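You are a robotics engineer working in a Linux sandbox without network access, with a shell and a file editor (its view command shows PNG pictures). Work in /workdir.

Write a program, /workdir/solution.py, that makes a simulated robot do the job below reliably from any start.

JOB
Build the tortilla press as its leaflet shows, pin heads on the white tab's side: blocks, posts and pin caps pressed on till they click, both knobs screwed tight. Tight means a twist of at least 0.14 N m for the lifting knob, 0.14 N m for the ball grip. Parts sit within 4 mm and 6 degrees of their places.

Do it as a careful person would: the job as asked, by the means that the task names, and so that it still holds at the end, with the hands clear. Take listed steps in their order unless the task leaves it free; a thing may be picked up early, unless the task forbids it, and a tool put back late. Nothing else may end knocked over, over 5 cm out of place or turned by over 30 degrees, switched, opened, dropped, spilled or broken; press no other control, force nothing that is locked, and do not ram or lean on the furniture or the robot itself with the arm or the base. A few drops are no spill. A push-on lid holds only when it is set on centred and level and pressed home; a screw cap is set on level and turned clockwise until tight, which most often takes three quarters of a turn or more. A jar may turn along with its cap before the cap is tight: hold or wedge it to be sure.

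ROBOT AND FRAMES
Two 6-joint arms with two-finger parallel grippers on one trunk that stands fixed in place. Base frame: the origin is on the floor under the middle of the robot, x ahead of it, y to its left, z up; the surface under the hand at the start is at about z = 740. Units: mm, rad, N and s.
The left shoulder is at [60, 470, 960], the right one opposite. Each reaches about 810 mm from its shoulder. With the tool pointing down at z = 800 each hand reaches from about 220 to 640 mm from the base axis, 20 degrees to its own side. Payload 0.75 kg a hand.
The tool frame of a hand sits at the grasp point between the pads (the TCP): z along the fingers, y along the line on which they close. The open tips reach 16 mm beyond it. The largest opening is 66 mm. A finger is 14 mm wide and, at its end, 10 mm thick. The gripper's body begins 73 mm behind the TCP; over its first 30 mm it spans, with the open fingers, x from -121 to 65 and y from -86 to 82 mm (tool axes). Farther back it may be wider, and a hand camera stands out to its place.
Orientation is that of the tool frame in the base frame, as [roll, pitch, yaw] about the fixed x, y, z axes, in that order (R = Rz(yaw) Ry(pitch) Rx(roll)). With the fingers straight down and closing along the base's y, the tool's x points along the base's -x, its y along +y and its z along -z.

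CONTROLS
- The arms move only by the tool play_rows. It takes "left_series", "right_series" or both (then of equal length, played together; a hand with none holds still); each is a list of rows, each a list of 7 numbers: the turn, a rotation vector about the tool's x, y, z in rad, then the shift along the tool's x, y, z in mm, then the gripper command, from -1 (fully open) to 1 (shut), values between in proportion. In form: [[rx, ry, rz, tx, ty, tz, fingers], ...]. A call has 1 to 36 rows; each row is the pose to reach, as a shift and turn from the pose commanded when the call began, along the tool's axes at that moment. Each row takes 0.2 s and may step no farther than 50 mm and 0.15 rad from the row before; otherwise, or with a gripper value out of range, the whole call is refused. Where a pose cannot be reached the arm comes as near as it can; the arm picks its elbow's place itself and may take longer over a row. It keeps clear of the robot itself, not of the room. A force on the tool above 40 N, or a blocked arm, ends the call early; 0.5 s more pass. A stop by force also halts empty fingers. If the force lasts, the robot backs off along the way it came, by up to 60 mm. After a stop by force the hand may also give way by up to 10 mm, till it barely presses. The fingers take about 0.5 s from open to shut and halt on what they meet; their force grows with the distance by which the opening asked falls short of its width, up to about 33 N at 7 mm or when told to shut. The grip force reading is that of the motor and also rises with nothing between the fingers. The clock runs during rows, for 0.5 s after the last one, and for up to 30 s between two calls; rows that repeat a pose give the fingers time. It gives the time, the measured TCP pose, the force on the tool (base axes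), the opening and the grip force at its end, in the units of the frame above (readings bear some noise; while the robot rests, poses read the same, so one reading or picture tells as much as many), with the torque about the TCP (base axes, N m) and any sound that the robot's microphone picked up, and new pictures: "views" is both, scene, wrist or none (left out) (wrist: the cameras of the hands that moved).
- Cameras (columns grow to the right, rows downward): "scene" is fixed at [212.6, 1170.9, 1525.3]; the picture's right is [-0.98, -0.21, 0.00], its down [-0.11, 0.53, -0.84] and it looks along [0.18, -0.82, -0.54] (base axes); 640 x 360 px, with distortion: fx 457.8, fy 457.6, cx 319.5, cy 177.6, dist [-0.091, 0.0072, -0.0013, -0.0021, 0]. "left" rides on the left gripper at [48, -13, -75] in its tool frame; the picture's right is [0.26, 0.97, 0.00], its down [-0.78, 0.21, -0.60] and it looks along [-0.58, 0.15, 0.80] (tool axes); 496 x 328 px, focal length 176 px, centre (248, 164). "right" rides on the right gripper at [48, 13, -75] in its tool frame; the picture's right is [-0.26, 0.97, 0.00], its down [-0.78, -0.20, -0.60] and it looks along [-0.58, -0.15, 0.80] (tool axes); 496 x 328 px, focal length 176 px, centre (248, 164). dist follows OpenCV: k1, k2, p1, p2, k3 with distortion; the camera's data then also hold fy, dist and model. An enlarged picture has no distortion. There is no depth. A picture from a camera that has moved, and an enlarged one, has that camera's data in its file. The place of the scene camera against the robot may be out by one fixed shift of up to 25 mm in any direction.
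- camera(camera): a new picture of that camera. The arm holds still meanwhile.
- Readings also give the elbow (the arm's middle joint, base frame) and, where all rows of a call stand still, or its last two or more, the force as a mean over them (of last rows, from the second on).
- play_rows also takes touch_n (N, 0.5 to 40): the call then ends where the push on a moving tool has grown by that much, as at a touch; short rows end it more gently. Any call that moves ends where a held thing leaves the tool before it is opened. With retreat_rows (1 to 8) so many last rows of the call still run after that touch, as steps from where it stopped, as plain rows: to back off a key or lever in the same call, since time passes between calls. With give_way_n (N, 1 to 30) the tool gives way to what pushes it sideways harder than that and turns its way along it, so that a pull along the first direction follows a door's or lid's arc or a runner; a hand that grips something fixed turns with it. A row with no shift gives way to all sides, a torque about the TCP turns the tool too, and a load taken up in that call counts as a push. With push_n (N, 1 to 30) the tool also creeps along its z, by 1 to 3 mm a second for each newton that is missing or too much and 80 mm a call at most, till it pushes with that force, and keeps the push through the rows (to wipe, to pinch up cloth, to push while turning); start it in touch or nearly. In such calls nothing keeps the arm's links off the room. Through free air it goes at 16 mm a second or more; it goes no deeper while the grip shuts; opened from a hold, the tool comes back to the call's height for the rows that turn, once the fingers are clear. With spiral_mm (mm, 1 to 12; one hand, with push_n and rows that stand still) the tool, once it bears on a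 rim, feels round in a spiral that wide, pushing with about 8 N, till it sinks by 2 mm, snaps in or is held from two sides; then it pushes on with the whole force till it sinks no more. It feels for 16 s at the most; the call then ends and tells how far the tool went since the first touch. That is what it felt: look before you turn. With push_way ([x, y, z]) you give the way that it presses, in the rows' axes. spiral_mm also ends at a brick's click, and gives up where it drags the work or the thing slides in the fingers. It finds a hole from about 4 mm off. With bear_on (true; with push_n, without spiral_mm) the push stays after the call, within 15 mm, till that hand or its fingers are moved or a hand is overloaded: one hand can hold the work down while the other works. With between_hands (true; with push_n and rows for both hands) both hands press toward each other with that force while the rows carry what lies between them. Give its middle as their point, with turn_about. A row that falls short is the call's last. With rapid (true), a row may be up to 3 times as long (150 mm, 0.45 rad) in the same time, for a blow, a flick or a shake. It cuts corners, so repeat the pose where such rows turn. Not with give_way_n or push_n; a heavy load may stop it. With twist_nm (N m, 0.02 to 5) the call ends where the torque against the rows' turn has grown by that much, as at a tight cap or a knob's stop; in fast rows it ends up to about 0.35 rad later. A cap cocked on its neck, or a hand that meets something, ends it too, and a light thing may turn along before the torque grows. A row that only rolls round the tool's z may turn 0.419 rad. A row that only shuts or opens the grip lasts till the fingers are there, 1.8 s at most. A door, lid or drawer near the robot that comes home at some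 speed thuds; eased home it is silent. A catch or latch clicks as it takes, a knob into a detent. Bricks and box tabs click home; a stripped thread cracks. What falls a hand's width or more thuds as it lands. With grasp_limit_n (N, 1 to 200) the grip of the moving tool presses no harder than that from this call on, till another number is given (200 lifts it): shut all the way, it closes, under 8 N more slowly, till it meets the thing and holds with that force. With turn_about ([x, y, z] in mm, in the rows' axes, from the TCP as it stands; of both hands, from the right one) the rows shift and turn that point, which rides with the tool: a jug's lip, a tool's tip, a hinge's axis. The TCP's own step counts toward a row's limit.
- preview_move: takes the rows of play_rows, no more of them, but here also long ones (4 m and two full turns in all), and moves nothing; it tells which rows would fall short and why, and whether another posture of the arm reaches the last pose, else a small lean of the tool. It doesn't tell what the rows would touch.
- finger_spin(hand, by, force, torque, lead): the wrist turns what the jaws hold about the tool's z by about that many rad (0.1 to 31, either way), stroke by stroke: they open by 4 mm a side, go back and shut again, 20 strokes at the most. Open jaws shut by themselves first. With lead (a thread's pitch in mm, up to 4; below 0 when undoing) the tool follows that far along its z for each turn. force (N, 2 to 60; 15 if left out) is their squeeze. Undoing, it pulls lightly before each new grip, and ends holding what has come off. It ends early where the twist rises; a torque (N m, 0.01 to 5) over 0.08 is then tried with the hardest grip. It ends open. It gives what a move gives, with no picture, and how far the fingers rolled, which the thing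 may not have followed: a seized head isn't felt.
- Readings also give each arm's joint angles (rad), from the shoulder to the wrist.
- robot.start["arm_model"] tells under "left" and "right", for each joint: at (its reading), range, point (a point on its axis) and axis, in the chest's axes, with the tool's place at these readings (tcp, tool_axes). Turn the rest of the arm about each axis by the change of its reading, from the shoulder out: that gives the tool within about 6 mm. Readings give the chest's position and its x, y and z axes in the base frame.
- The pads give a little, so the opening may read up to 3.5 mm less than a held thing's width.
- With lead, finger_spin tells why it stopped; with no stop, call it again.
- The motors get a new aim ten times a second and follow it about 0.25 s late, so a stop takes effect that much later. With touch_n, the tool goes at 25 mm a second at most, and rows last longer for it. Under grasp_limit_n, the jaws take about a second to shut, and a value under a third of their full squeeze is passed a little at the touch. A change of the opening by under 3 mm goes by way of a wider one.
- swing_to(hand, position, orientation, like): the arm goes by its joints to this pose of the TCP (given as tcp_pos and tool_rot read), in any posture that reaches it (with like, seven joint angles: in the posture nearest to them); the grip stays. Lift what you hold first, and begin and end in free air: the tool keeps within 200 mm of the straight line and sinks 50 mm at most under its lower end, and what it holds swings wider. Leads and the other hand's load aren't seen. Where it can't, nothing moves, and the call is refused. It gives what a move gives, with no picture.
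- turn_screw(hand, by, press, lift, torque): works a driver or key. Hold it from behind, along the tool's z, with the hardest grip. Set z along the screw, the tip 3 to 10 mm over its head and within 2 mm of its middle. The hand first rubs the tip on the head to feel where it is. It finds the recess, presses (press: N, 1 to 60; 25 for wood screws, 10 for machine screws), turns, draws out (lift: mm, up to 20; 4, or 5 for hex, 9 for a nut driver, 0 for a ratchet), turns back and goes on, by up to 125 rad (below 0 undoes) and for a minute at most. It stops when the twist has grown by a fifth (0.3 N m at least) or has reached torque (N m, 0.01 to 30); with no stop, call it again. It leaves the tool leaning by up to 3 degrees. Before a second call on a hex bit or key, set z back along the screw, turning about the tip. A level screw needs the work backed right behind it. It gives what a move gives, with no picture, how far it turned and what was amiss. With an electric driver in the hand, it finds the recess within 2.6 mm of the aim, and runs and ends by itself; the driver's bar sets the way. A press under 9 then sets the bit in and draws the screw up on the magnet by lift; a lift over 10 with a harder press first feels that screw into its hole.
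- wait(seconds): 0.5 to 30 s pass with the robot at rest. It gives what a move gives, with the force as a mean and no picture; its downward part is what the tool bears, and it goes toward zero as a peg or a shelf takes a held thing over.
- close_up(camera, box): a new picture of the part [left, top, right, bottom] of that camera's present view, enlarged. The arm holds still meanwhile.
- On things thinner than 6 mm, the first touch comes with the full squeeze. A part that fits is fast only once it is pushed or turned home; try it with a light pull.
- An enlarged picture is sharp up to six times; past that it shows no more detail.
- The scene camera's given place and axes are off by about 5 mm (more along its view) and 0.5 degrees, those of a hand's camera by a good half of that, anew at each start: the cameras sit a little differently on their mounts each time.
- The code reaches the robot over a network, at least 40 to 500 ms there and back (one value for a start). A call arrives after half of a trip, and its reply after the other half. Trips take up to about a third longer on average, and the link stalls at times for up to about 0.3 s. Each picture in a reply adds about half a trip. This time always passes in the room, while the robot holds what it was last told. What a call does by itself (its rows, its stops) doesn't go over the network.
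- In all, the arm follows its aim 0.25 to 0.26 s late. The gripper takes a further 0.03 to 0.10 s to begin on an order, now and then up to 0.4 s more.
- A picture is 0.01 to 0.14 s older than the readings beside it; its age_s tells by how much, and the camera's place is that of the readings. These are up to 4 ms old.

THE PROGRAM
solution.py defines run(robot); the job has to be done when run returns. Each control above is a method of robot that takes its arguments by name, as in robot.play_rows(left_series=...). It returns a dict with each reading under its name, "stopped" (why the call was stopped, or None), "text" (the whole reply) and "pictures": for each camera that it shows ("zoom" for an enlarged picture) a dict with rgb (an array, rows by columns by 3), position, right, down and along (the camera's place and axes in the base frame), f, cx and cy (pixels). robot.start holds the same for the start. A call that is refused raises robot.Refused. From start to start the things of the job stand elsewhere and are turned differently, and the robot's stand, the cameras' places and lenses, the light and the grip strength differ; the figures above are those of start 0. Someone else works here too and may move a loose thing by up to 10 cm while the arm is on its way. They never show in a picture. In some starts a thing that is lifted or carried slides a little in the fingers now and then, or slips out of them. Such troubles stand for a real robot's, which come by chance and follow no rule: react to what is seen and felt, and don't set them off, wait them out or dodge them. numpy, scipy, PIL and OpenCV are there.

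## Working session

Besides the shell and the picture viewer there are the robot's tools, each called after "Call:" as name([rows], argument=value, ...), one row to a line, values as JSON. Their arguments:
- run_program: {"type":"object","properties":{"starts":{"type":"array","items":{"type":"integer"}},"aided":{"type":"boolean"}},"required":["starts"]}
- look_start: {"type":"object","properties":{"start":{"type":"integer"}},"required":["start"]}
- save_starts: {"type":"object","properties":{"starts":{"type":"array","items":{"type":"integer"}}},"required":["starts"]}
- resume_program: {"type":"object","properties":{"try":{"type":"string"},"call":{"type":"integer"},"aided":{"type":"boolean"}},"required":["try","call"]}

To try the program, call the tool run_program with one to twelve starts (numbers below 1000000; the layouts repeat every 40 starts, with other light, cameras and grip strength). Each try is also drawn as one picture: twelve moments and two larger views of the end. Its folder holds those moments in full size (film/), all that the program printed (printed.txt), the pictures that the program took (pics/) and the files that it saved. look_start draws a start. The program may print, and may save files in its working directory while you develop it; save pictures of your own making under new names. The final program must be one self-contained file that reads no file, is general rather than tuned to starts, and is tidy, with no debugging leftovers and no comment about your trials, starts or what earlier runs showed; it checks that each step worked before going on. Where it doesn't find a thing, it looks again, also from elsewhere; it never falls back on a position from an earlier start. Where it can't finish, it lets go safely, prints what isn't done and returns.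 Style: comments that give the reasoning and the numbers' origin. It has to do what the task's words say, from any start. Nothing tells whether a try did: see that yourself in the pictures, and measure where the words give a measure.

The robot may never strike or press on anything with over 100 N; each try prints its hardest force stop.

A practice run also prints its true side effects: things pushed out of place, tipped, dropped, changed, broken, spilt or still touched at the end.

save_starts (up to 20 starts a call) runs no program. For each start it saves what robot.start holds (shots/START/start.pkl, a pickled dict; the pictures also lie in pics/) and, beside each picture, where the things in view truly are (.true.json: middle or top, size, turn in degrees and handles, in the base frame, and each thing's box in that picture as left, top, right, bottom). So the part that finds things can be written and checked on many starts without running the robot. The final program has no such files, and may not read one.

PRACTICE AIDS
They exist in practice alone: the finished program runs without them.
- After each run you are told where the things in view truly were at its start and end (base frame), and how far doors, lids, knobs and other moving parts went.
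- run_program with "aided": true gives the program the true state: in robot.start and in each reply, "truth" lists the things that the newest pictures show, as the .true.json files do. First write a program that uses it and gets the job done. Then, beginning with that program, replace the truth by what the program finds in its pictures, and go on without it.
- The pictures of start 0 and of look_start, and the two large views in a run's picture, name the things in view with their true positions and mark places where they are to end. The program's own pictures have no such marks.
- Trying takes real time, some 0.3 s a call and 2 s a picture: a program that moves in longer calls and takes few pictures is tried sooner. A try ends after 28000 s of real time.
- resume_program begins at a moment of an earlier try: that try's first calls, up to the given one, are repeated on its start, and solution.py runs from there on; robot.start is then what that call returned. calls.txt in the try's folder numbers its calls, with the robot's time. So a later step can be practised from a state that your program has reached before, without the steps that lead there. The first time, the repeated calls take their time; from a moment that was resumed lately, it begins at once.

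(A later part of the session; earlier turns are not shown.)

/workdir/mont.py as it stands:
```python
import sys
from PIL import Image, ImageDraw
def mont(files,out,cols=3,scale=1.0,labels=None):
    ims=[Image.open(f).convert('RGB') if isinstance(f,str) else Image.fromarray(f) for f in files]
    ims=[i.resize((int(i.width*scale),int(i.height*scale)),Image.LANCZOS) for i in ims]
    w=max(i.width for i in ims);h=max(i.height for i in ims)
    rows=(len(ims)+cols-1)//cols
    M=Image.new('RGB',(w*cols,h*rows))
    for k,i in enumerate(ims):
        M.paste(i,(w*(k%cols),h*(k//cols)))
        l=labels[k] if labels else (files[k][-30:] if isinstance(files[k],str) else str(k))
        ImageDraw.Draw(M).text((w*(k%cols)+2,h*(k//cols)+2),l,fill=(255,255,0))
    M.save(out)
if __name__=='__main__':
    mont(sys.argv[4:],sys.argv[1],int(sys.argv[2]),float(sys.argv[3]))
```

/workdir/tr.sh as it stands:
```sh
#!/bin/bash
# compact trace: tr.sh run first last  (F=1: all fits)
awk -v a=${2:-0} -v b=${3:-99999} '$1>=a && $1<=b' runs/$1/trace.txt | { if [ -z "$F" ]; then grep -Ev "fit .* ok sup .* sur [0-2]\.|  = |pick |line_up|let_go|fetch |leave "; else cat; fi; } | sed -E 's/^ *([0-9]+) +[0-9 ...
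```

```bash
cd /workdir; for f in runs/03[012]_*/trace.txt; do grep -A1 "heard: snap" $f | grep "glide" | head -4 | sed -E 's/.*left (\[[^]]*\]) F (\[[^]]*\]).*miss (\[[^]]*\]).*/\2 \3/' | awk '{gsub(/[][]/," "); printf "%s/%s ", $3,$6}'; echo; done | head -24; for f in runs/03[012]_*/trace.txt; do echo $f; awk '/#### step/{s=$5} s=="cap" && /both.*miss|heard/' $f | sed -E 's/array|[(),]|\x27//g; s/ +/ /g; s/\[ /[/g; s/turn.*//' | cut -c1-150 | head -14; done | grep -v "^runs" -B1 | head -150
```

```text
8./1.1 6.4/0.6 7.9/1.1 8./-0.3 
7.5/0.7 8.2/0.2 9.7/1. 11.3/0.1 
6.4/1.1 5.6/0.7 7./0.9 10.1/0.3 
9.5/0.2 10.7/0.1 5.7/0.3 7.1/0.5 
10.1/-0.3 11.4/0.3 9.2/0.4 5.9/-0.2 
5.6/1.2 3.8/0.6 6.7/0.8 9.2/-0.2 
5.7/1.3 8.5/0.9 8.1/0.9 10.3/0.6 
7.5/0.6 8.4/0.8 11.1/-0.1 8.2/0.2 
8.4/0.5 
10.9/0.3 7./0. 5.7/1.5 9.7/0.5 
8.5/0.1 8.5/0.7 9.9/0. 9.5/0.8 
11.3/1.2 6.5/0.1 4.7/0.3 9.4/-0.6 
8.2/0.4 8.2/-0. 7.6/0.1 8./0.2 
7.1/1.4 6.4/1.1 8.4/0. 10.2/1.1 
5.8/0.7 8.8/-0.1 6./1.8 4.4/0.9 
8.2/1.6 9.5/0.8 6.5/0.7 8.9/0.2 
10.5/0.3 9.6/-0.2 8.4/1.1 11.2/0.6 
4.6/0.9 7.7/0.2 7.9/-0.3 8.1/0.2 
10.6/-0. 10.7/0.4 11.1/0.2 9.8/0.4 
4.3/0.4 5.5/0.2 9.9/0.7 8./0.3 
8./0.1 8.3/0.5 5.6/0.1 7.9/-0.3 
6.8/1.6 10.9/0.8 9.1/0.4 9.7/1. 
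5.4/0.1 3.3/-0. 8.8/1.9 7.1/1.3 
12.3/1.5 8.7/1. 8.6/0.7 8.1/0.3 
runs/030_start0/trace.txt
 597 1003.8 > play_rows {} heard: pop pop pop
--
runs/030_start3/trace.txt
 713 1150.0 > play_rows {} heard: pop pop pop
runs/030_start5/trace.txt
 722 1121.9 > play_rows {} heard: pop pop pop | stops so far: 1 the hardest at 42 N
runs/030_start8/trace.txt
 959 1379.8 > play_rows {} heard: snap | stops so far: 1 the hardest at 46 N
 959 1379.8 both [right [-5.56 -5.58 2.36] [294.7 31.1 787.1] left [-2.87 5.79 -0.29] [410.7 30.8 788.8]] miss [-0.7 -0.4 -1.9] 
 960 1381.8 both [right [-1.9 -6.97 -2.15] [294.6 30.9 787.5] left [-1.4 1.08 0.2 ] [411.2 29.7 790.6]] miss [-0.9 -0.8 -1.7] 
 987 1438.9 > play_rows {} heard: pop | stops so far: 1 the hardest at 46 N
1069 1539.9 > play_rows {} heard: snap | stops so far: 1 the hardest at 46 N
1114 1614.6 > play_rows {} heard: snap | stops so far: 1 the hardest at 46 N
1114 1614.6 both [right [-9.67 -13.21 0.01] [326. 84.2 824.3] left [2.32 0.45 -1.15] [421.9 89.9 825. ]] miss [0.5 -0.6 0.3] 
1115 1616.6 both [right [5.52 13.22 -1.24] [326.2 84.1 823.2] left [-3.6 2.12 -1.78] [423.2 90.4 826.4]] miss [0.2 0.5 0. ] 
--
runs/031_start10/trace.txt
 667 1023.7 > play_rows {} heard: pop
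 672 1029.6 > play_rows {} heard: snap pop
 672 1029.6 both [left [12.42 -2.62 -3.85] [564.7 108.4 821. ] right [2.08 3.95 -2.76] [503.9 29. 822.6]] miss [-0.9 0.2 3. ] 
 673 1031.6 both [left [-10.83 7.2 -1.8 ] [565.2 109.8 823.2] right [2.8 3.83 0.49] [504.4 29.1 823. ]] miss [-0.8 -2. 4.5] 
 690 1056.0 > play_rows {} heard: snap
 703 1070.7 > play_rows {} heard: snap
 768 1171.2 > play_rows {} heard: snap
 768 1171.2 both [left [11.58 -1.65 -3.93] [425.9 224.2 781.2] right [4.45 11.63 -4.15] [352.1 132.1 781.8]] miss [1.2 0.4 0.2] 
 769 1173.2 both [left [0.09 0.22 -0.18] [425.8 224.4 781.3] right [-3.35 -6.77 -1.03] [351.8 132.2 782. ]] miss [1. 0.4 0.4] 
runs/031_start11/trace.txt
 619 1074.8 > play_rows {} heard: pop
 623 1079.6 > play_rows {} heard: snap
 623 1079.6 both [left [14.78 -7.53 -3.19] [473.5 42.3 825.5] right [-3.76 -0.87 -2.09] [391.5 -10.5 822.9]] miss [-1.3 -0.5 0.7] 
 624 1081.7 both [left [7.83 -5.85 -0.43] [474.6 43.3 825.3] right [0.04 1.68 -1.57] [391.4 -10.8 822.5]] miss [-1.6 -0.4 2.1] 
 641 1113.9 > play_rows {} heard: snap
 700 1227.5 > play_rows {} heard: snap
 700 1227.5 both [left [11.09 -2.47 -4.67] [383.2 199.2 786.1] right [1.02 10.3 -1.58] [287.4 132.8 786.1]] miss [-0.8 0.7 0.1] 
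 701 1229.6 both [left [1.76 -1.5 -1.26] [383.3 199.3 786.3] right [-1.11 -1.49 -1.3 ] [286.4 132.7 785.8]] miss [-0.9 0.5 0.3] 
runs/031_start13/trace.txt
 955 1496.8 > play_rows {} heard: pop
 968 1510.0 > play_rows {} heard: snap snap
 968 1510.0 both [left [13.63 -5.79 -2.96] [496.2 70.7 822.9] right [-0.16 6.02 -1.14] [419.9 8. 821.9]] miss [-0.2 0.1 0.7] 
 969 1512.0 > play_rows {} heard: pop
 969 1512.0 both [left [-7.21 6.8 -2.92] [496.7 72. 824.1] right [-0.66 -1.7 -0.06] [420.2 7.8 822.4]] miss [-0.6 -1.2 2. ] 
 986 1538.8 > play_rows {} heard: snap
1045 1638.5 > play_rows {} heard: snap
1045 1638.5 both [left [10.02 -2.05 -4.71] [386.9 216.4 783.3] right [1.66 8.89 -1.54] [298.4 139. 787. ]] miss [0.1 0.6 -0.3] 
1046 1640.6 both [left [4.13 -2.72 -1.49] [387.3 216. 783.2] right [-2.93 -5.7 -0.99] [297.6 138.5 786.5]] miss [0.5 0.7 -0.2] 
--
runs/031_start6/trace.txt
 782 1195.8 > play_rows {} heard: pop
 789 1205.3 > play_rows {} heard: snap
 789 1205.3 both [left [18.05 -9.18 -3.85] [499.8 57.3 826.9] right [-1.77 3.23 -2.52] [424.8 -0.5 824.4]] miss [-1.2 -1.5 1.1] 
 790 1207.3 both [left [8.98 -7.46 -0.84] [500. 57.3 827. ] right [-0.86 -0.14 -1.1 ] [424.3 0.1 824.8]] miss [-1. -1.6 1.3] 
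 791 1208.5 > play_rows {} heard: snap
 858 1315.4 > play_rows {} heard: snap
 858 1315.4 both [left [11.36 -2.84 -4.62] [397.6 206. 786.9] right [2.81 12.72 -3.32] [307.4 130.3 785.6]] miss [-0.3 0.8 0.5] 
 859 1317.5 both [left [2.94 -1.92 -1.9 ] [398. 205.6 787.1] right [-0.05 -0.17 -0.86] [306.9 130.1 785.8]] miss [0.2 0.5 0.5] 
--
runs/032_start10/trace.txt
 755 1159.9 > play_rows {} heard: pop
 788 1195.9 > play_rows {} heard: snap
 788 1195.9 both [left [11. -1.51 -3.81] [554.7 147.7 826.9] right [3.65 4.08 -3.55] [497.7 68.1 819.1]] miss [0. -0.4 1.7] 
 789 1197.8 both [left [4.29 -1.95 -0.88] [554.7 147.7 827.6] right [-3.38 -4.64 -1.2 ] [497.7 67.4 819.2]] miss [0.3 -1.1 1.8] 
 806 1223.3 > play_rows {} heard: snap
 877 1329.4 > play_rows {} heard: snap
 877 1329.4 both [left [11.52 -0.97 -3.63] [416.7 263.9 782.7] right [1.61 8.17 -5.03] [342.7 169.6 781. ]] miss [0.2 0.7 0.4] 
 878 1331.4 both [left [2.59 -0.14 -1.19] [416.6 264.3 782.7] right [0.09 -0.12 -1.88] [341.5 169.2 779.4]] miss [-0.1 0.8 0.7] 
runs/032_start13/trace.txt
 741 1152.7 > play_rows {} heard: snap pop pop
 741 1152.7 both [left [12.44 -10.93 -3.43] [358.1 95.3 826.3] right [-4.67 -3.7 -0.7 ] [273.8 123.1 826.5]] miss [1.7 1.1 -2.5] 
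 742 1154.7 both [left [-1.51 1.13 -1.14] [358.1 95.1 826.5] right [0.83 2.19 -2.1 ] [273. 123.1 826.4]] miss [2. 0.9 -2.4] 
 758 1188.9 > play_rows {} heard: snap
 770 1206.8 > play_rows {} heard: snap
 789 1258.6 > play_rows {} heard: pop pop
runs/032_start15/trace.txt
 619 985.5 > play_rows {} heard: snap
 619 985.5 both [left [11.19 -7.7 -6.51] [378.5 50. 786.6] right [-0.96 6.94 -1.24] [269.9 64.3 784.3]] miss [-1. 0.3 -1.4] 
 620 987.6 both [left [0.59 -0.68 -1.62] [378. 50.2 786.5] right [0.01 0.35 -0.25] [269.4 64.7 784.4]] miss [-1.2 0.3 -1.9] 
 668 1072.8 > play_rows {} heard: snap
 668 1072.8 both [right [11.14 4.89 -3.4 ] [337.7 -135.3 823. ] left [-1.3 -7.55 -2.03] [243.5 -115.2 824.6]] miss [0.7 -0. -0.6] 
 669 1074.9 both [right [0.81 0.47 -1.83] [337.9 -135.4 823.4] left [1.51 -4.57 -1.21] [242.6 -115.4 824.4]] miss [0.8 -0.4 -0.4] 
runs/032_start16/trace.txt
 570 1030.8 > play_rows {} heard: snap
 570 1030.8 both [left [16.77 -7.41 -2.87] [435.8 127.9 826.1] right [-1.03 8.58 -2.59] [338.7 123.1 823.1]] miss [0.6 -0.5 -1.6] 
 571 1033.0 both [left [4.13 -2.32 -1.08] [435.9 128.2 826.5] right [0.19 1.13 0.14] [337.7 123.7 824.2]] miss [0.4 -1. -1.5] 
 686 1284.3 > play_rows {} heard: snap
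 686 1284.3 both [left [13.11 -5.24 -4.02] [403.6 185. 783.9] right [-0.94 6.49 -2.42] [290. 156.1 785.2]] miss [-1.1 -0.1 -0.3] 
 687 1286.6 both [left [-0.11 0.47 -2.02] [403.4 184.9 784.1] right [3.28 8.85 -2.62] [288.8 155.4 782.5]] miss [-1. -0.3 -0.5] 
runs/032_start4/trace.txt
 953 1699.1 both [right [-5.35 -4.34 2.43] [298. -53.5 787.7] left [-4.4 5.11 1.03] [395.6 -83.7 790.8]] miss [-0.4 -0.3 -2.3] 
 954 1701.3 > play_rows {} heard: pop
 954 1701.3 both [right [-7.62 -0.72 2.04] [299.4 -53.3 787.6] left [9.95 -10.06 1.37] [393.4 -83.7 789. ]] miss [0.1 -0.1 -3.6] 
 955 1703.5 > play_rows {} heard: pop
 955 1703.5 both [right [-10.6 0.86 2.87] [299.5 -53. 788.1] left [15.73 -14.76 0.22] [392.6 -82.7 789.5]] miss [0.5 -0.5 -3.6] 
 956 1705.7 both [right [-13.95 -1.3 1.42] [299.4 -52.9 788.1] left [18.33 -15.58 -0.44] [392.1 -82.1 789.6]] miss [0.7 -0.6 -3.5] 
1025 1812.6 > play_rows {} heard: snap | stops so far: 1
1039 1837.4 > play_rows {} heard: snap | stops so far: 1
1091 1930.2 both [left [-7.12 13.62 2.34] [298.9 -49.3 787.2] right [-5.76 -4.78 2.6 ] [402.9 -80.7 790.7]] miss [1.7 -1.2 -2.1] 
1092 1932.4 > play_rows {} heard: pop | stops so far: 1
1092 1932.4 both [left [-9.29 11.21 2.65] [300.2 -50.7 787.9] right [2.99 -1.51 2.27] [402.2 -80.3 790.7]] miss [0.7 -1.8 -3.7] 
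1093 1934.6 > play_rows {} heard: pop | stops so far: 1
1093 1934.6 both [left [-12.44 10.9 2.36] [300.4 -51.2 787.7] right [15.96 3.29 2.44] [400.6 -80.3 790.3]] miss [0.4 -1.8 -4.1] 
1094 1936.7 both [left [-14.1 7.87 2. ] [300.2 -51.4 787.5] right [21.41 3.31 2.88] [399.8 -80.4 790. ]] miss [0.1 -1.5 -3.9] 
runs/032_start6/trace.txt
 748 1144.4 > play_rows {} heard: pop
 752 1148.2 > play_rows {} heard: snap snap pop
 752 1148.2 both [left [18.86 -5.61 -2.68] [529.9 156.2 825.2] right [5.79 11.94 -1.76] [473.8 78.7 823.4]] miss [-0.9 0.6 2.5] 
 753 1150.2 > play_rows {} heard: pop
 753 1150.2 both [left [13.34 -7.41 1.07] [530.4 157. 823.7] right [3.38 6.43 -2.76] [473.6 78.6 822.6]] miss [-0.8 2.1 3.4] 
 770 1175.8 > play_rows {} heard: snap
 782 1191.9 > play_rows {} heard: snap
 868 1324.6 > play_rows {} heard: snap
 868 1324.6 both [left [7.12 1. -5.47] [383.7 269.6 784. ] right [2.33 13.15 -6.07] [318. 171.9 779.5]] miss [-1.6 0.7 0.9] 
 869 1326.6 both [left [2.31 -1.32 -2.72] [383.7 269.6 784.2] right [-2.31 -7.4 0.5 ] [315.8 173.5 780.7]] miss [-1.6 0.5 0.9] 
runs/032_start7/trace.txt
 717 1224.1 > play_rows {} heard: pop
 732 1242.5 > play_rows {} heard: snap
 739 1250.1 both [left [-2.15 2.07 -1.85] [486.6 53.8 826. ] right [-2.99 -7.27 -0.31] [402.5 3.4 826.9]] miss [-0.3 -1.4 3.3] 
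 928 1570.2 > play_rows {} heard: snap
 928 1570.2 both [left [12.02 -3.03 -4.14] [396.6 212.3 784. ] right [-0.75 5.31 -2.22] [298.7 146.7 786.3]] miss [-1.4 1.2 0.6] 
 929 1572.3 both [left [1.82 -1.14 -1.85] [396.6 212.1 784.2] right [1.16 4.67 -2.55] [298. 146.5 785.9]] miss [-1.3 1. 0.5] 
runs/032_start9/trace.txt
 637 1035.5 > play_rows {} heard: pop
 643 1044.5 > play_rows {} heard: snap
 643 1044.5 both [left [14.21 -3.61 -3.99] [535.1 153.5 824.3] right [1.45 5.07 -1.67] [478.3 75.6 824.7]] miss [-0.2 -0.2 1.3] 
 644 1046.6 both [left [14.47 -8.04 0.13] [535.4 154.7 823.8] right [-2.74 -4.26 -0.62] [478.2 75.3 824.4]] miss [-0.6 0.4 2.5] 
 660 1073.7 > play_rows {} heard: snap
 741 1208.0 both [left [5.33 1.85 -6.21] [388. 269.1 781.9] right [3.83 14.09 -6.71] [322.4 167.1 779.9]] miss [-2.5 -0.2 -0.9] 
 742 1210.1 > play_rows {} heard: pop
 742 1210.1 both [left [11.32 2.25 -5.99] [388. 269.1 782. ] right [-3.45 -5.71 -3.65] [324.3 166.8 781.3]] miss [-2.4 -0.3 -0.9] 
 743 1212.2 both [left [11.51 7.84 -4.95] [389. 271. 781.8] right [-9.76 -20.26 -1.39] [322.9 170.5 786.3]] miss [-2.6 -0.1 1.2] 
 744 1214.3 > play_rows {} heard: snap
 744 1214.3 both [left [11.4 6.01 -5.46] [383.2 264.6 782.2] right [-5.51 -7.73 -0.58] [332. 177.8 802. ]] miss [-4.1 -0.6 -7.4] 
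 745 1216.4 both [left [2.83 -1.58 -2. ] [383.6 264.7 782.1] right [0.98 4.09 -0.07] [331.9 177.9 802.1]] miss [-3.8 -0.4 -7.1] 
 789 1290.1 > play_rows {} heard: snap
```

```bash
cd /workdir; t(){ ./tr.sh $1 $2 $3 | cut -c1-${4:-220} | grep -v "review \|overlook\|withdraw\|search\|recover\|travel\|truth"; echo; }; t 032_start9 722 742; t 032_start10 866 879; t 032_start6 857 870;  grep "close_in right" runs/032_start9/trace.txt | awk '$1>725 && $1<735' | cut -c1-250
```

```text
724 glide left [398.1 279.8 782.1] left [2.1 0.5 -0.2] F [-0.3 -0.9 -4.3] miss [-1.3 0.3 12.4] turn [-0.1 -0.7 -0.1]
727 close_in left [396.2 278.7 782.3] None 0.2/-0.6/0.1 [0.2 0.6 -0.1] F [8.7 -2.5 -4.2]
728 glide left [391.8 272.1 782.3] left [-3.2 -3.8 0.2] F [8.4 -1.9 -5.6] miss [-0.3 0.2 9] turn [0.1 -0.4 -0.2]
729 glide left [391.2 271.2 782.3] left [-3.5 -4.6 -1] F [7.4 -0.3 -3.8] miss [-0.4 -0.9 8.8] turn [0.4 -0.7 -0.4]
732 glide left [397.4 280.8 781.9] left [3 -1.9 -3.8] F [-4.6 1.6 -1.2] miss [-4.4 -3.8 13.9] turn [0.1 -0.3 -0.2]
736 close_in left [396.3 279.1 781.4] None 1.3/-0.4/0.3 0.5/1.2/0.1 [-0.2 -1.3 -0] F [8.8 -3.2 -4.8]
737 glide left [391.9 272.5 781.4] left [-1.6 -3 0.1] F [7.4 -1.5 -4.6] miss [-1.2 0.6 7.4] turn [0.2 -0.3 -0.1]
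738 glide left [391.3 271.6 781.4] left [-0.7 -1.1 -0] F [7.4 -1.6 -5.3] miss [-1 0.5 4.3] turn [0.1 -0 -0.1]
741 both [('left',array([5.33,1.85,-6.21]),array([388 ,269.1,781.9])),('right',array([3.83,14.09,-6.71]),array([322.4,167.1,779.9]))] miss [-2.5 -0.2 -0.9] turn [-0.1 -0.2 0]
742 > play_rows {} heard: pop
742 both [('left',array([11.32,2.25,-5.99]),array([388 ,269.1,782])),('right',array([-3.45,-5.71,-3.65]),array([324.3,166.8,781.3]))] miss [-2.4 -0.3 -0.9] turn [-0.1 -0.3 -0.1]

866 glide left [418.4 266.4 783.1] left [-1.9 -3.5 -1.3] F [5.2 -0.4 -5.2] miss [-0.3 -0.8 6.9] turn [0.1 -0.8 -0.3]
869 glide left [425 274.8 783.2] left [-1.5 0.4 0.6] F [-6 2.1 2.1] miss [1.4 1.1 14.6] turn [-0 0.1 -0.2]
873 close_in left [423.8 273.4 782.6] None 1.0/0.1/0.2 0.2/0.1/0.2 [0 -0.2 -0.1] F [8.1 -2.9 -4.7]
874 glide left [419 267 782.6] left [-0.1 -0.4 0.5] F [9.3 -4.5 -5.2] miss [-0.2 1.5 4.4] turn [0 -0.2 0.1]
877 > play_rows {} heard: snap
877 both [('left',array([11.52,-0.97,-3.63]),array([416.7,263.9,782.7])),('right',array([1.61,8.17,-5.03]),array([342.7,169.6,781]))] miss [0.2 0.7 0.4] turn [-0.4 -0.7 -0.1]
878 both [('left',array([2.59,-0.14,-1.19]),array([416.6,264.3,782.7])),('right',array([0.09,-0.12,-1.88]),array([341.5,169.2,779.4]))] miss [-0.1 0.8 0.7] turn [-0.3 -0.8 0]
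879 fingers left 20.6 gap 20.8

859 glide left [392.3 279.7 784.3] left [2.7 0.2 -1.1] F [0.9 -0.2 -3] miss [-2 -0.6 12.3] turn [0.1 -0.4 -0.1]
863 close_in left [391.8 277.7 783.8] None 0.9/-1.5/0.1 0.8/0.4/0.3 [-0.2 -0.4 -0.8] F [5.9 -2 -5.5]
864 glide left [387.3 271.1 783.8] left [-3.2 -4.8 -0.8] F [10.2 -1.8 -4.1] miss [0.7 0.3 9.8] turn [0.2 -0.5 -0.2]
865 glide left [386.7 270.3 783.8] left [0.7 0.2 -0.4] F [8 -3.1 -3.6] miss [0.1 0.6 2.5] turn [0.2 0.2 -0.2]
868 > play_rows {} heard: snap
868 both [('left',array([7.12,1 ,-5.47]),array([383.7,269.6,784])),('right',array([2.33,13.15,-6.07]),array([318 ,171.9,779.5]))] miss [-1.6 0.7 0.9] turn [-0 -0.4 0.2]
869 both [('left',array([2.31,-1.32,-2.72]),array([383.7,269.6,784.2])),('right',array([-2.31,-7.4 ,0.5]),array([315.8,173.5,780.7]))] miss [-1.6 0.5 0.9] turn [-0 -0.2 0.1]
870 fingers left 20.6 gap 20.5
```

```bash
cd /workdir; for f in runs/03[12]_*/trace.txt; do awk -v f=$f '/reviewed/{b=$0; sub(/.*base/,"",b); if(w){print "   -> " b; w=0}} /SLIDE/{s=$0; gsub(/array|np.float64|[(),]|\x27/,"",s); gsub(/ +/," ",s); print substr(f,6,12), "from" b, s; w=1} w&&/both/{s=$0; gsub(/array|np.float64|[(),]|\x27/,"",s); gsub(/ +/," ",s); print "      " s} w&&/truth base|heard/{print "      " $0}' $f; done | cut -c1-230
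```

```text
031_start10/ from [448.8 113.5] -91.1  597 891.6 SLIDE to [458.8 133.5] -31.1 via [453.8 123.5] [left [-127. -58. 22.] [ 0. 0. -1.] 0.0 right [125. -63. 23.] [ 0. 0.47 -0.88] 1.0]
       609  914.7     truth base [452.0, 108.0, 756.0] -92.0 0 [740.0, 772.0]
       609 914.7 both [left [-5.2 11.3 -1.9] [392.2 240.3 763.1] right [ -5.8 -14.6 0.8] [383. -9.3 766.8]]
       610  921.9     truth base [468.0, 120.0, 756.0] -38.0 0 [740.0, 772.0]
       610 921.9 both [left [-12.2 13.6 2.2] [328.2 150.3 767.5] right [ -9.3 -16.6 3.5] [533.6 7.3 762.3]]
       611 923.9 both [left [ 5.2 -6.9 -3.8] [318.3 156.7 767.7] right [-12. -8.7 2.4] [544.1 -0.3 763.5]]
   ->  [467.  126.1] -37.3
031_start11/ from [351.   99.1] -94.9  550 932.0 SLIDE to [391. 99.1] -54.9 via [371. 99.1] [left [-127. -58. 22.] [ 0. 0. -1.] 0.0 right [128. -59. 23.] [-0.21 0.12 -0.97] 0.1]
       562 956.1 both [left [-3.5 12.4 0.2] [305.2 229.8 763.8] right [ -4.6 -16.4 1.3] [281.6 -21.6 764.5]]
       563  962.4     truth base [395.0, 90.0, 756.0] -58.0 0 [740.0, 772.0]
       563 962.4 both [left [-8.9 14.6 -1.5] [273.5 166.4 765.5] right [ -4.6 -16. 2.5] [415. -41.6 762.4]]
       564 964.6 both [left [ 6. -6.6 -5.2] [265. 175.2 764. ] right [ 8.9 8.6 -5. ] [422.6 -49.6 763.4]]
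   ->  [389.2  92.1] -57.1
031_start13/ from [390.3 156.8] -107.2  763 1118.0 SLIDE to [400.3 116.9] -47.1 via [395.3 136.9] [left [-127. -58. 22.] [ 0. 0. -1.] 0.0 right [128. -60. 23.] [-0.12 0.21 -0.97] 0.1]
       774 1161.7 both [left [-1.6 10.2 0.7] [373.1 293.6 764.2] right [ -7.7 -21.8 0.3] [295.4 54. 767.3]]
       775 1169.6     truth base [406.0, 110.0, 756.0] -51.0 0 [740.0, 772.0]
       775 1169.6 both [left [-9.7 17. 1.7] [279.1 169.2 766.2] right [ -5.2 -18.5 3.2] [444.2 -20.2 765. ]]
       776 1171.6 both [left [ 4.7 -5.3 -4.3] [271.3 177.1 767. ] right [10. 10.9 -4.3] [452.5 -30.1 763.2]]
   ->  [405.2 111.5] -50.1
031_start4/t from [431.6 125.6] 93.0  676 1177.9 SLIDE to [372.1 5.9] 83.0 via [372.1 125.9] [left [128. -59. 23.] [-0.21 0.12 -0.97] 0.1 right [-129. -58. 23.] [ 0.47 -0. -0.88] 0.7]
       689 1207.8 both [left [-6.8 9.1 3.2] [484.4 254.1 763.8] right [ -2.7 -10.6 0.9] [495.8 -0.7 765.5]]
       690 1215.8     truth base [379.0, 53.0, 756.0] 77.0 0 [740.0, 772.0]
       690 1215.8 both [left [-6.2 16. 1. ] [459.3 160.6 764.3] right [ 7.8 2.8 -5.8] [411.8 -90.2 770.4]]
       691 1217.9     truth base [376.0, 30.0, 756.0] 74.0 0 [740.0, 772.0]
       691 1217.9 both [left [-5.7 15.2 -0.8] [462.2 133.8 764.9] right [ 5. 1.9 -6.4] [ 408.7 -116.2 768.4]]
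       692 1220.0 both [left [10. -7.1 -4.4] [465.2 146.4 759.5] right [ 7.2 5. -6.3] [ 407.5 -126.6 767.1]]
   ->  [381.9  26.7] 74.0
031_start6/t from [379.6 106.4] -89.7  720 1057.0 SLIDE to [409.6 106.4] -49.7 via [394.6 106.4] [left [-127. -58. 22.] [ 0. 0. -1.] 0.0 right [125. -50. 23.] [ 0. 0.47 -0.88] 0.4]
       731 1095.4 both [left [-8.3 14.1 3.8] [321.7 231.7 765.2] right [ -3.3 -15.3 3.9] [330.8 -16.8 766.5]]
       732 1101.0     truth base [411.0, 99.0, 756.0] -52.0 0 [740.0, 772.0]
       732 1101.0 both [left [-10.6 17. 2.1] [289.6 163.1 766. ] right [ -4.6 -18.6 4.7] [454.1 -25.9 764.3]]
       733 1103.0 both [left [ 5.1 -6.9 -5.6] [281.5 171.7 765.3] right [ 8.4 10.4 -6.3] [461.7 -34.9 764.5]]
   ->  [412.4  99.7] -51.7
031_start9/t from [427. 118.] -89.1  563 888.5 SLIDE to [427. 178.] -29.1 via [427. 148.] [left [-127. -58. 22.] [ 0. 0. -1.] 0.0 right [128. -52. 23.] [ 0. 0.67 -0.74] 1.3]
       576 933.1 both [left [-7.7 12. 0.2] [368.1 242.5 765.2] right [ -4.5 -11.6 3.5] [373.1 -5.7 767. ]]
       577  941.1     truth base [437.0, 164.0, 756.0] -39.0 0 [740.0, 772.0]
       577 941.1 both [left [-8.2 12.6 3.6] [301. 193.9 767.6] right [ -4. -17. 2.9] [504.6 50.7 763.1]]
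       578  942.6     truth base [437.0, 171.0, 756.0] -34.0 0 [740.0, 772.0]
       578 942.6 both [left [-11.1 14.2 5.4] [299.1 187.3 767.2] right [ -4.8 -17.1 3.5] [516. 64.4 762.1]]
       579 944.7 both [left [ 5.2 -5.6 -4.4] [290.3 188.2 768.9] right [-11.3 -10. 3.2] [527.4 59.3 765.2]]
   ->  [437.3 169.8] -33.9
032_start10/ from [449.  113.2] -91.0  657 987.6 SLIDE to [449. 173.2] -31.0 via [449. 143.2] [left [-124. -60. 23.] [ 0. 0.24 -0.97] 0.3 right [126. -65. 23.] [ 0. 0.67 -0.74] 1.3]
       669 1015.2     truth base [452.0, 107.0, 756.0] -92.0 0 [740.0, 772.0]
       669 1015.2 both [left [-9.8 14.6 6.3] [392.5 237.6 765.5] right [ -5.1 -13.1 3.1] [381. -10.4 766.5]]
       670 1023.1     truth base [460.0, 154.0, 756.0] -43.0 0 [740.0, 772.0]
       670 1023.1 both [left [-7.1 14.4 1.7] [321.8 193.3 769.2] right [ -4.8 -15. 2.8] [512.6 33.8 762. ]]
       671 1024.6     truth base [461.0, 160.0, 756.0] -38.0 0 [740.0, 772.0]
       671 1024.6 both [left [-8.9 14.9 4.2] [319.5 186.9 769.2] right [ -7.2 -18.1 5.1] [525.5 47.2 761. ]]
       672 1026.6 both [left [ 4.6 -6.8 -4.6] [308.2 193.3 769. ] right [-9.3 -7. 3. ] [538.1 39.3 762.7]]
   ->  [459.4 166.6] -37.2
032_start13/ from [355.1 193.2] -113.6  776 1210.9 SLIDE to [345.1 -46.8] -73.6 via [350.1 73.2] [left [-127. 58. 22.] [ 0. 0. -1.] 0.0 right [128. 59. 23.] [-0.21 -0.12 -0.97] 0.1]
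       787 1243.7 both [left [ 4.4 5.3 -6. ] [459.7 284.6 765.5] right [-12.5 -21.1 1.6] [359.6 54.8 766.9]]
       788 1251.6     truth base [299.0, 126.0, 756.0] -134.0 2 [736.0, 776.0]
       788 1251.6 both [left [-1.2 7.5 2.3] [417.9 181.3 771. ] right [ 9. 10.3 -5. ] [394.4 -44.6 771.4]]
       789 1258.6     truth base [283.0, 101.0, 756.0] -154.0 3 [733.0, 778.0]
       789 1258.6    > play_rows {} heard: pop, pop
       789 1258.6 both [left [11. 12.2 0.5] [414.5 108.9 777.9] right [ 7.5 5.3 -4.4] [ 423.4 -131.3 767.4]]
       791 1261.4      truth base [284.0, 101.0, 755.0] -153.0 1 [736.0, 774.0]
       793 1268.3        truth base [285.0, 101.0, 755.0] -153.0 1 [736.0, 774.0]
       804 1282.9        truth base [285.0, 102.0, 755.0] -153.0 1 [736.0, 774.0]
       839 1344.0        truth base [286.0, 102.0, 755.0] -153.0 1 [736.0, 774.0]
032_start15/ from [356.3 149.7] -84.4  539 819.0 SLIDE to [326.3 -50.3] -84.4 via [326.3 149.7] [left [-127. 58. 22.] [ 0. 0. -1.] 0.0 right [129. 58. 23.] [-0.47 0. -0.88] 0.2]
       550 865.1 both [left [-12.8 12.4 4.5] [401.9 280.7 764.8] right [ -5.8 -14.8 1.5] [429.3 26.6 766.6]]
       551  873.0     truth base [318.0, 26.0, 756.0] -96.0 0 [740.0, 772.0]
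       551 873.0 both [left [-5.1 16.8 -0.2] [387.1 149.2 766.7] right [ 7.3 1.8 -7.2] [ 390.9 -103.9 767.9]]
       552  876.2     truth base [306.0, -40.0, 756.0] -100.0 0 [740.0, 772.0]
       552 876.2 both [left [-3.1 13. -0.6] [381.3 79. 770.2] right [ 5.7 4.5 -5.7] [ 388.5 -157.2 769. ]]
       553  878.3     truth base [306.0, -41.0, 756.0] -100.0 0 [740.0, 772.0]
       553 878.3 both [left [ 7.6 -9.5 -5. ] [380.1 89.9 769.8] right [ 6.1 3.8 -6.5] [ 389. -168.8 767.2]]
   ->  [311.8 -37.3] -99.9
032_start16/ from [393.  217.3] -89.8  592 1087.2 SLIDE to [361.9 76.1] -79.6 via [361.9 216.1] [left [-127. -58. 22.] [ 0. 0. -1.] 0.2 right [128. -59. 23.] [-0.21 0.12 -0.97] 0.2]
       605 1116.9 both [left [-8.7 11.6 4.3] [335.1 341.2 763.8] right [ -8.2 -24.6 -0.2] [334.5 89.7 766. ]]
       606 1125.0     truth base [372.0, 101.0, 756.0] -78.0 0 [740.0, 772.0]
       606 1125.0 both [left [-9. 20.9 3.8] [286.5 211.1 764. ] right [ 9. 3.3 -5.1] [332.8 -36.3 769.7]]
       607 1126.7     truth base [373.0, 82.0, 756.0] -78.0 0 [740.0, 772.0]
       607 1126.7 both [left [-8. 20. 2.3] [288. 193.7 764.2] right [ 9.7 3.3 -6.4] [331.8 -54.6 769.6]]
       608 1129.0 both [left [ 4.2 -5.6 -4.2] [285.6 205.2 764.3] right [ 4.6 7.7 -4.1] [332.9 -67.4 767.6]]
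   ->  [370.7  83.9] -78.1
032_start4/t from [433.5 125.3] 93.0  758 1345.6 SLIDE to [373.5 5.3] 83.0 via [373.5 125.3] [left [128. -59. 23.] [-0.21 0.12 -0.97] 0.1 right [-129. -58. 23.] [ 0.47 -0. -0.88] 0.8]
       770 1372.0 both [left [-6.2 9.5 3.2] [486.2 254.1 765.3] right [-13.1 -19.5 2.3] [498.6 -1.4 766.1]]
       771 1380.0     truth base [376.0, 52.0, 756.0] 79.0 0 [740.0, 772.0]
       771 1380.0 both [left [-4.4 13.9 1.1] [457.7 160.6 766.7] right [ 7.4 4.1 -5.6] [412. -90.2 768.7]]
       772 1382.1     truth base [370.0, 29.0, 756.0] 75.0 0 [740.0, 772.0]
       772 1382.1 both [left [-5.8 15.7 0.6] [459. 132.1 767. ] right [ 6.7 2.9 -6.2] [ 412.2 -119.6 767.6]]
       773 1384.3 both [left [11.7 -6.7 -4.1] [462. 144.8 766.2] right [ 7.2 4.4 -5.4] [ 410. -130.6 764.6]]
   ->  [375.5  24.3] 74.6
032_start4/t from [374.9  22.5] 74.6 1563 2745.9 SLIDE to [434.9 22.5] 34.6 via [404.9 22.5] [left [128. 59. 23.] [-0.21 -0.12 -0.97] 0.1 right [-127. 58. 22.] [ 0. 0. -1.] 0.0]
      1575 2774.2 both [left [-4.5 10.7 1.1] [351.8 159.7 766.8] right [ -8. -16.5 -0.8] [286.2 -82.6 767.5]]
      1576 2781.4     truth base [431.0, 36.0, 756.0] 38.0 0 [740.0, 772.0]
      1576 2781.4 both [left [-5.6 12.7 1.3] [503.2 149.4 762.4] right [-13. -18.3 1.5] [300.2 0.8 768.7]]
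      1577 2783.6     truth base [431.0, 37.0, 756.0] 38.0 0 [740.0, 772.0]
      1577 2783.6 both [left [-10.6 4.9 1.8] [513.3 156.8 763.4] right [ 7.2 11.5 -3.8] [291.9 -6. 769.9]]
   ->  [436.3  31.3] 37.4
032_start6/t from [379.5 106.3] -89.9  651 961.7 SLIDE to [429.5 186.3] -29.9 via [404.5 146.3] [left [-127. -58. 22.] [ 0. 0. -1.] 0.0 right [126. -65. 23.] [ 0. 0.67 -0.74] 1.5]
       662 1001.0 both [left [-5.3 12.7 -0.5] [322. 232.4 764. ] right [ -4.3 -18.9 2.4] [312. -16.2 766.3]]
       663 1008.8     truth base [420.0, 158.0, 756.0] -47.0 0 [740.0, 772.0]
       663 1008.8 both [left [-10.8 14.1 3.9] [292.1 210.5 766.6] right [ -1.8 -18.2 3.6] [465.8 31. 761.7]]
       664 1011.6     truth base [430.0, 172.0, 756.0] -35.0 0 [740.0, 772.0]
       664 1011.6 both [left [-12.9 13. 3.8] [294.3 194.8 766.8] right [ -5.4 -18.6 3.9] [506.9 60.7 757.6]]
       665 1013.6 both [left [ 6. -5.9 -5.2] [285.6 199.1 768.2] right [-11.6 -11. 4.6] [517. 53.2 756.8]]
   ->  [431.1 172.8] -34.5
032_start7/t from [423.4 110.3] -92.8  621 1016.5 SLIDE to [393.4 110.3] -52.8 via [408.4 110.3] [left [-127. -58. 22.] [ 0. 0. -1.] 0.0 right [128. -59. 23.] [-0.21 0.12 -0.97] 0.1]
       632 1059.5 both [left [-9.5 13.2 2.1] [372.5 237.4 764.1] right [ -6.5 -15.9 -0.4] [357.9 -13.5 765.5]]
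       633 1065.4     truth base [397.0, 107.0, 756.0] -58.0 0 [740.0, 772.0]
       633 1065.4 both [left [-4.6 15.2 3.1] [282.8 176.6 765.8] right [ -8. -19.4 2.6] [423.4 -31.1 763.4]]
       634 1067.6 both [left [ 4. -6.8 -4.8] [276.4 186.8 764.8] right [10.7 10.4 -4.6] [432. -41.8 763.2]]
   ->  [402.1 105.3] -57.8
032_start9/t from [426.5 118.2] -89.1  543 845.9 SLIDE to [426.5 178.2] -29.1 via [426.5 148.2] [left [-127. -58. 22.] [ 0. 0. -1.] 0.0 right [128. -52. 23.] [ 0. 0.67 -0.74] 1.3]
       554 888.6 both [left [-5.7 11.7 2.2] [366.9 242.6 764.8] right [ -3.5 -14. 2.4] [375.3 -5.8 766.8]]
       555  896.6     truth base [436.0, 165.0, 756.0] -40.0 0 [740.0, 772.0]
       555 896.6 both [left [-9.4 13.3 4.7] [300.4 197.2 767.2] right [ -4.1 -16.4 3.5] [502.8 51.4 762.3]]
       556  898.1     truth base [435.0, 170.0, 756.0] -34.0 0 [740.0, 772.0]
       556 898.1 both [left [-8.9 10.4 1.2] [295.6 187.2 767.1] right [ -4.8 -17.4 3.4] [514.1 65.5 761.4]]
       557 900.2 both [left [ 5.3 -6.4 -5.1] [284.9 192.4 767.1] right [-11.5 -10.9 3.4] [525.8 60.1 763.7]]
   ->  [434.2 169.2] -34.4
```

```bash
cd /workdir; python3 mont.py v/m.png 3 1.0 runs/032_start7/ov/0968_lever.jpg runs/032_start7/ov/0973_lever.jpg runs/032_start7/ov/0981_lever.jpg; t(){ F=1 ./tr.sh $1 $2 $3 | cut -c1-${4:-200} | grep -v "review \|overlook\|withdraw\|search\|recover\|travel\|  = "; echo; }; t 032_start9 410 432; t 032_start10 512 530; t 032_start9 862 905 | grep -v "fit ball\|fit base"
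```

```text
410 fit knob ok sup 0.67 sur 0.9 det 0.55 n 199 d [-0.2 -0.2 -0.3] [-0.2 0.1 -0]
411 = left
412 fit base ok sup 0.89 sur 0.3 det 0.85 n 400 d [0.4 0.2 -0.1] [0 -0.1 -0.1]
413 fit plate ok sup 0.85 sur 0.6 det 0.78 n 398 d [0.2 0.2 -0.8] [0 0.1 -0.2]
414 fit long pin ok sup 0.74 sur 1.6 det 0.62 n 49 d [-0.8 1 0.6] [-0.3 1 -0]
414 = left
414 reviewed plate hole [0.2 0.7] tail [0.2 -1.1] TRUE hole [-0.3 0.6] tail [-0.3 -2] base [426 118.8] -89.0
414 #### step lever
414 straighten plate 2.50
414 plan lever12 3.1 left width 20 slant 2.9/24 > 0.1/12 [425.8 129.2 802.2] cpu 0.3
414 grasp lever12 Hold
416 fit lever ok sup 0.92 sur 1.5 det 0.00 n 400 d [2.2 0.1 -0.4] [-0.2 -0 -0.2]
417 close_in left [581.5 74.8 787.2] None 0.1/1.0/0.4 [-0.1 -0.1 -1] F [-4.1 2.9 1.9]
418 fit lever ok sup 0.90 sur 1.7 det 0.51 n 400 d [1.3 0.3 -0.2] [-0.3 -0.1 0.1]
419 close_in left [581.9 74.1 787.2] None 0.1/-0.1/0.3 [-0.1 0.1 0.1] F [-5 3.8 2.4]
420 glide left [581.9 74.1 768.2] left [1.7 -0.9 1] F [-16.6 11.4 7.6] 
421 truth lever [597,100,756] -115.0 3 [740,773]
421 fingers left 0 gap 22.1
421 !! Trouble('the fingers missed the lever') 
421 #### TROUBLE Trouble('the fingers missed the lever') grasp:98 < pick:110 < fetch:161 < bring:184 < lever:239
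422 truth lever [598,99,756] -115.0 0 [740,772]
422 fingers left 30.1 gap 30.0
423 glide left [581.8 74 828.1] left [-0.7 -0.3 -0.4] F [6.9 -4.4 -5.3] 
423 look_again lever12
424 = left
425 fit lever ok sup 0.86 sur 2.0 det 0.76 n 375 d [-1.2 2.8 -0.1] [0.6 0.9 -0.2]
426 = left
427 fit base ok sup 0.90 sur 0.4 det 0.87 n 400 d [0.6 -0.2 -0.1] [-0 -0.1 0]
428 fit plate ok sup 0.85 sur 0.6 det 0.79 n 395 d [-0.1 0.3 -0.9] [0 0 -0.1]
429 fit long pin ok sup 0.76 sur 1.5 det 0.66 n 54 d [-1.1 1.5 0.6] [-0.3 0.1 -0]
429 = left
429 reviewed plate hole [0.2 1] tail [0.2 -1.1] TRUE hole [-0.3 0.6] tail [-0.3 -2] base [426.9 118.7] -89.0
429 #### step lever
429 straighten plate 2.50
429 plan lever12 3.3 left width 20 slant 3.0/24 > 0.1/12 [426.7 129.1 802.2] cpu 0.3
429 grasp lever12 Hold
430 truth lever [598,167,756] -114.0 0 [740,772]
431 fit lever FAIL sup 0.26 sur 3.0 det 0.00 n 400 d [0.1 -4.5 0.6] [-0.4 -0 -0.1]
432 fit lever FAIL sup 0.26 sur 1.7 det 0.00 n 400 d [0.1 -4.7 1.3] [0.2 -0 0.1]
432 !! Trouble('the lever is not where it was') 
432 #### TROUBLE Trouble('the lever is not where it was') spot:64 < come_down:78 < straddle:90 < grasp:95 < pick:110 < fetch:161 < bring:184 < lever:239

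512 fit base ok sup 0.86 sur 0.2 det 0.82 n 195 d [-0 -0.1 0.2] [-0 -0 -0]
513 fit plate ok sup 0.83 sur 2.3 det 0.77 n 320 d [-0.4 0.5 -0.1] [-0.3 -0.3 0.9]
513 left plate hole [0.3 -1.1] tail [0.3 1.5] TRUE hole [0.7 -0.9] tail [0.7 1.8]
513 plan lever12 3.2 left width 20 slant 2.8/24 > 0.2/12 [448.5 124.1 802] cpu 0.7
513 grasp lever12 Hold
515 fit lever ok sup 0.93 sur 2.9 det 0.00 n 400 d [3.3 -0.6 -1.8] [-0.7 -0.2 -0.2]
516 close_in left [594.2 88 787] None 0.5/1.5/0.2 [0.4 -0.3 -1.5] F [1.7 0.8 3.2]
517 fit lever ok sup 0.90 sur 3.1 det 0.62 n 400 d [2 0.2 -1.3] [-0.5 -0.3 0]
520 close_in left [594.6 87.1 786.8] None 1.6/-3.9/0.5 1.9/1.3/0.3 0.5/-2.8/0.6 [0 -0.5 2.8] F [-13 9.1 2.4]
521 truth lever [610,106,756] -104.0 0 [740,772]
521 glide left [594.6 87.1 767.8] left [-5.1 2.9 -14] F [1 -1.2 10.2] 
522 truth lever [624,103,756] -105.0 0 [740,772]
522 fingers left 0 gap 0.0
522 !! Trouble('the fingers missed the lever') 
522 #### TROUBLE Trouble('the fingers missed the lever') grasp:98 < pick:110 < fetch:161 < bring:184 < lever:239
523 glide left [598.9 85.1 836.1] left [-0.6 0.2 -1.2] F [2.7 -1.1 -5.3] 
523 look_again lever12
524 = left
525 fit lever ok sup 0.84 sur 5.5 det 0.81 n 371 d [-1.9 18 -0.2] [0.1 0.3 0.7]
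526 = left
527 fit base ok sup 0.88 sur 0.6 det 0.84 n 400 d [-0 -1.3 0.2] [-0.1 -0 0.1]
528 fit plate ok sup 0.87 sur 0.5 det 0.82 n 396 d [-0.2 0.2 -0.8] [-0 0 -0.1]
529 fit long pin ok sup 0.81 sur 2.2 det 0.60 n 51 d [0.1 2.8 -1] [-0 0 -0]
529 = left
529 reviewed plate hole [0 -0.9] tail [-0 1.5] TRUE hole [0.7 -0.9] tail [0.7 1.8] base [449 113.8] -91.0
529 #### step lever
529 straighten plate 2.50
529 plan lever12 3.9 left width 20 slant 3.1/24 > 0.4/12 [449.4 124.5 802] cpu 0.3
529 grasp lever12 Hold

862 truth short pin [508,118,812] 148.0 89 [801,823]
862 truth cap [528,149,812] 148.0 89 [802,822]
864 close_in left [342.6 231.8 868.7] None 1.1/-0.7/0.2 1.0/0.9/0.2 0.5/-0.7/0.1 [-0.5 0.1 0.7] F [-0.9 0.2 2.2]
865 truth lever [425,177,818] -34.0 1 [799,837]
865 glide left [342.6 231.8 859.7] left [-1.1 0.4 -6.5] F [-1.3 1.7 16.9] miss [-0.7 -0 12] turn [0.3 0.2 0.1]
866 glide left [342.6 231.8 858.7] left [-2.2 1.1 -6.9] F [-2.4 0.7 16.8] miss [-2.1 0.7 11.4] turn [0.5 0.6 0.1]
868 fit lever ok sup 0.80 sur 0.5 det 0.00 n 71 d [0.6 0.4 -0.3] [-0 0 -0.1]
870 truth lever [425,177,818] -34.0 0 [802,834]
870 glide left [343.1 232.1 870.7] left [1 -1.5 -0.3] F [3.5 -2.7 -4.9] miss [1.7 -1.9 16.8] turn [-0 0 0.5]
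872 fit lever ok sup 0.79 sur 1.1 det 0.00 n 65 d [-1.1 0.2 0.7] [0 -0 0.1]
874 close_in left [342.7 232.3 868.6] None 0.2/1.4/0.1 [-0 0.2 -1.4] F [1.3 -2.3 3.9]
875 truth lever [425,177,818] -34.0 1 [800,837]
875 glide left [342.7 232.3 859.6] left [-0.8 -0.1 -5.9] F [-2.3 1.4 16.5] miss [-0.5 -0.5 11.4] turn [0.2 0.3 0.1]
876 truth cap [380,256,772] 147.0 90 [763,782]
876 glide left [342.7 232.3 858.6] left [-1.3 0.3 -6.8] F [-2.3 0.7 18.8] miss [-1.1 -0.1 11.3] turn [0.2 0.5 0.1]
878 truth lever [425,176,818] -34.0 1 [799,837]
878 fit lever ok sup 0.75 sur 0.1 det 0.00 n 69 d [0.1 0 -0] [-0 -0 -0.1]
880 truth lever [425,176,818] -34.0 0 [802,834]
880 truth cap [529,149,811] 147.0 90 [801,821]
880 glide left [343 232.6 870.6] left [1.7 -2.4 0.7] F [1.5 -0.7 -5] miss [2.5 -3 15.8] turn [-0.3 -0.2 0.3]
882 fit lever ok sup 0.79 sur 1.0 det 0.00 n 66 d [-0.5 -0.2 0.4] [0 0 -0]
884 truth lever [425,177,818] -34.0 0 [801,835]
884 truth short pin [509,118,812] 147.0 90 [802,823]
884 truth cap [529,149,812] 147.0 90 [802,822]
884 close_in left [342.7 232.5 868.7] None 0.5/-1.4/0.3 [-0 -0.5 1.4] F [2.2 -2.2 3.8]
885 truth lever [425,177,818] -34.0 1 [800,837]
885 truth cap [529,149,813] 147.0 90 [804,823]
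885 glide left [342.7 232.5 859.7] left [-0.5 -0.3 -5.9] F [-1.9 0.6 15] miss [-0 -0.8 11.4] turn [0 0.2 0.1]
886 truth lever [425,176,818] -34.0 1 [799,837]
886 truth cap [529,148,813] 147.0 90 [804,823]
886 truth knob [439,102,792] 131.0 0 [782,802]
886 glide left [342.7 232.5 858.7] left [-1 0 -6.8] F [-3 2.6 17.5] miss [-0.6 -0.5 11.3] turn [0.1 0.3 0]
888 fit lever ok sup 0.85 sur 0.8 det 0.00 n 67 d [1.3 -0.1 -0.4] [-0 -0 -0.2]
889 truth plate [420,176,783] -33.0 0 [763,802]
890 truth lever [426,176,818] -34.0 0 [802,834]
890 truth cap [529,148,811] 147.0 90 [801,821]
890 glide left [344 232.5 870.6] left [-0.6 -0 2.2] F [-0.6 1.7 -0.2] miss [0 -0.8 14.3] turn [-0.4 -0.3 0.3]
892 fit lever ok sup 0.77 sur 0.9 det 0.00 n 72 d [-0.4 -0.1 0.3] [0 -0 0.1]
894 close_in left [343.2 231.9 868.5] None 0.7/-0.9/0.2 [0.2 -0.6 0.9] F [-0.9 0.7 2.7]
895 truth lever [426,176,818] -34.0 1 [800,837]
895 glide left [343.2 231.9 859.5] left [-0.3 -0.3 -5.8] F [-4.7 3.5 16.2] miss [0.7 -0.5 11.3] turn [-0.3 0 0]
896 truth short pin [510,118,813] 147.0 90 [803,824]
896 glide left [343.2 231.9 858.5] left [-0.8 -0 -6.9] F [-2.4 3.3 15.4] miss [0.1 -0.2 11.4] turn [-0.2 0.3 0.1]
897 truth cap [530,148,813] 147.0 90 [804,823]
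898 fit lever ok sup 0.85 sur 0.8 det 0.00 n 66 d [1.4 0.1 -0.5] [-0 -0 -0]
900 truth lever [426,176,818] -34.0 0 [802,834]
900 truth short pin [510,118,811] 147.0 90 [801,822]
900 truth cap [530,148,811] 147.0 90 [801,821]
900 glide left [343.9 231.6 870.5] left [-0.6 0 -1.8] F [0.1 0.9 -6.7] miss [0.3 -0.2 18.3] turn [-0.3 0.2 0.2]
902 fit lever ok sup 0.85 sur 1.1 det 0.00 n 73 d [0.9 -0.2 -0.4] [0 0.1 -0]
905 close_in left [343.8 231.3 868.5] None 1.1/0.5/0.1 0.5/0.1/0.3 [0.3 0.4 -0.1] F [-1.4 0.4 1.5]
```

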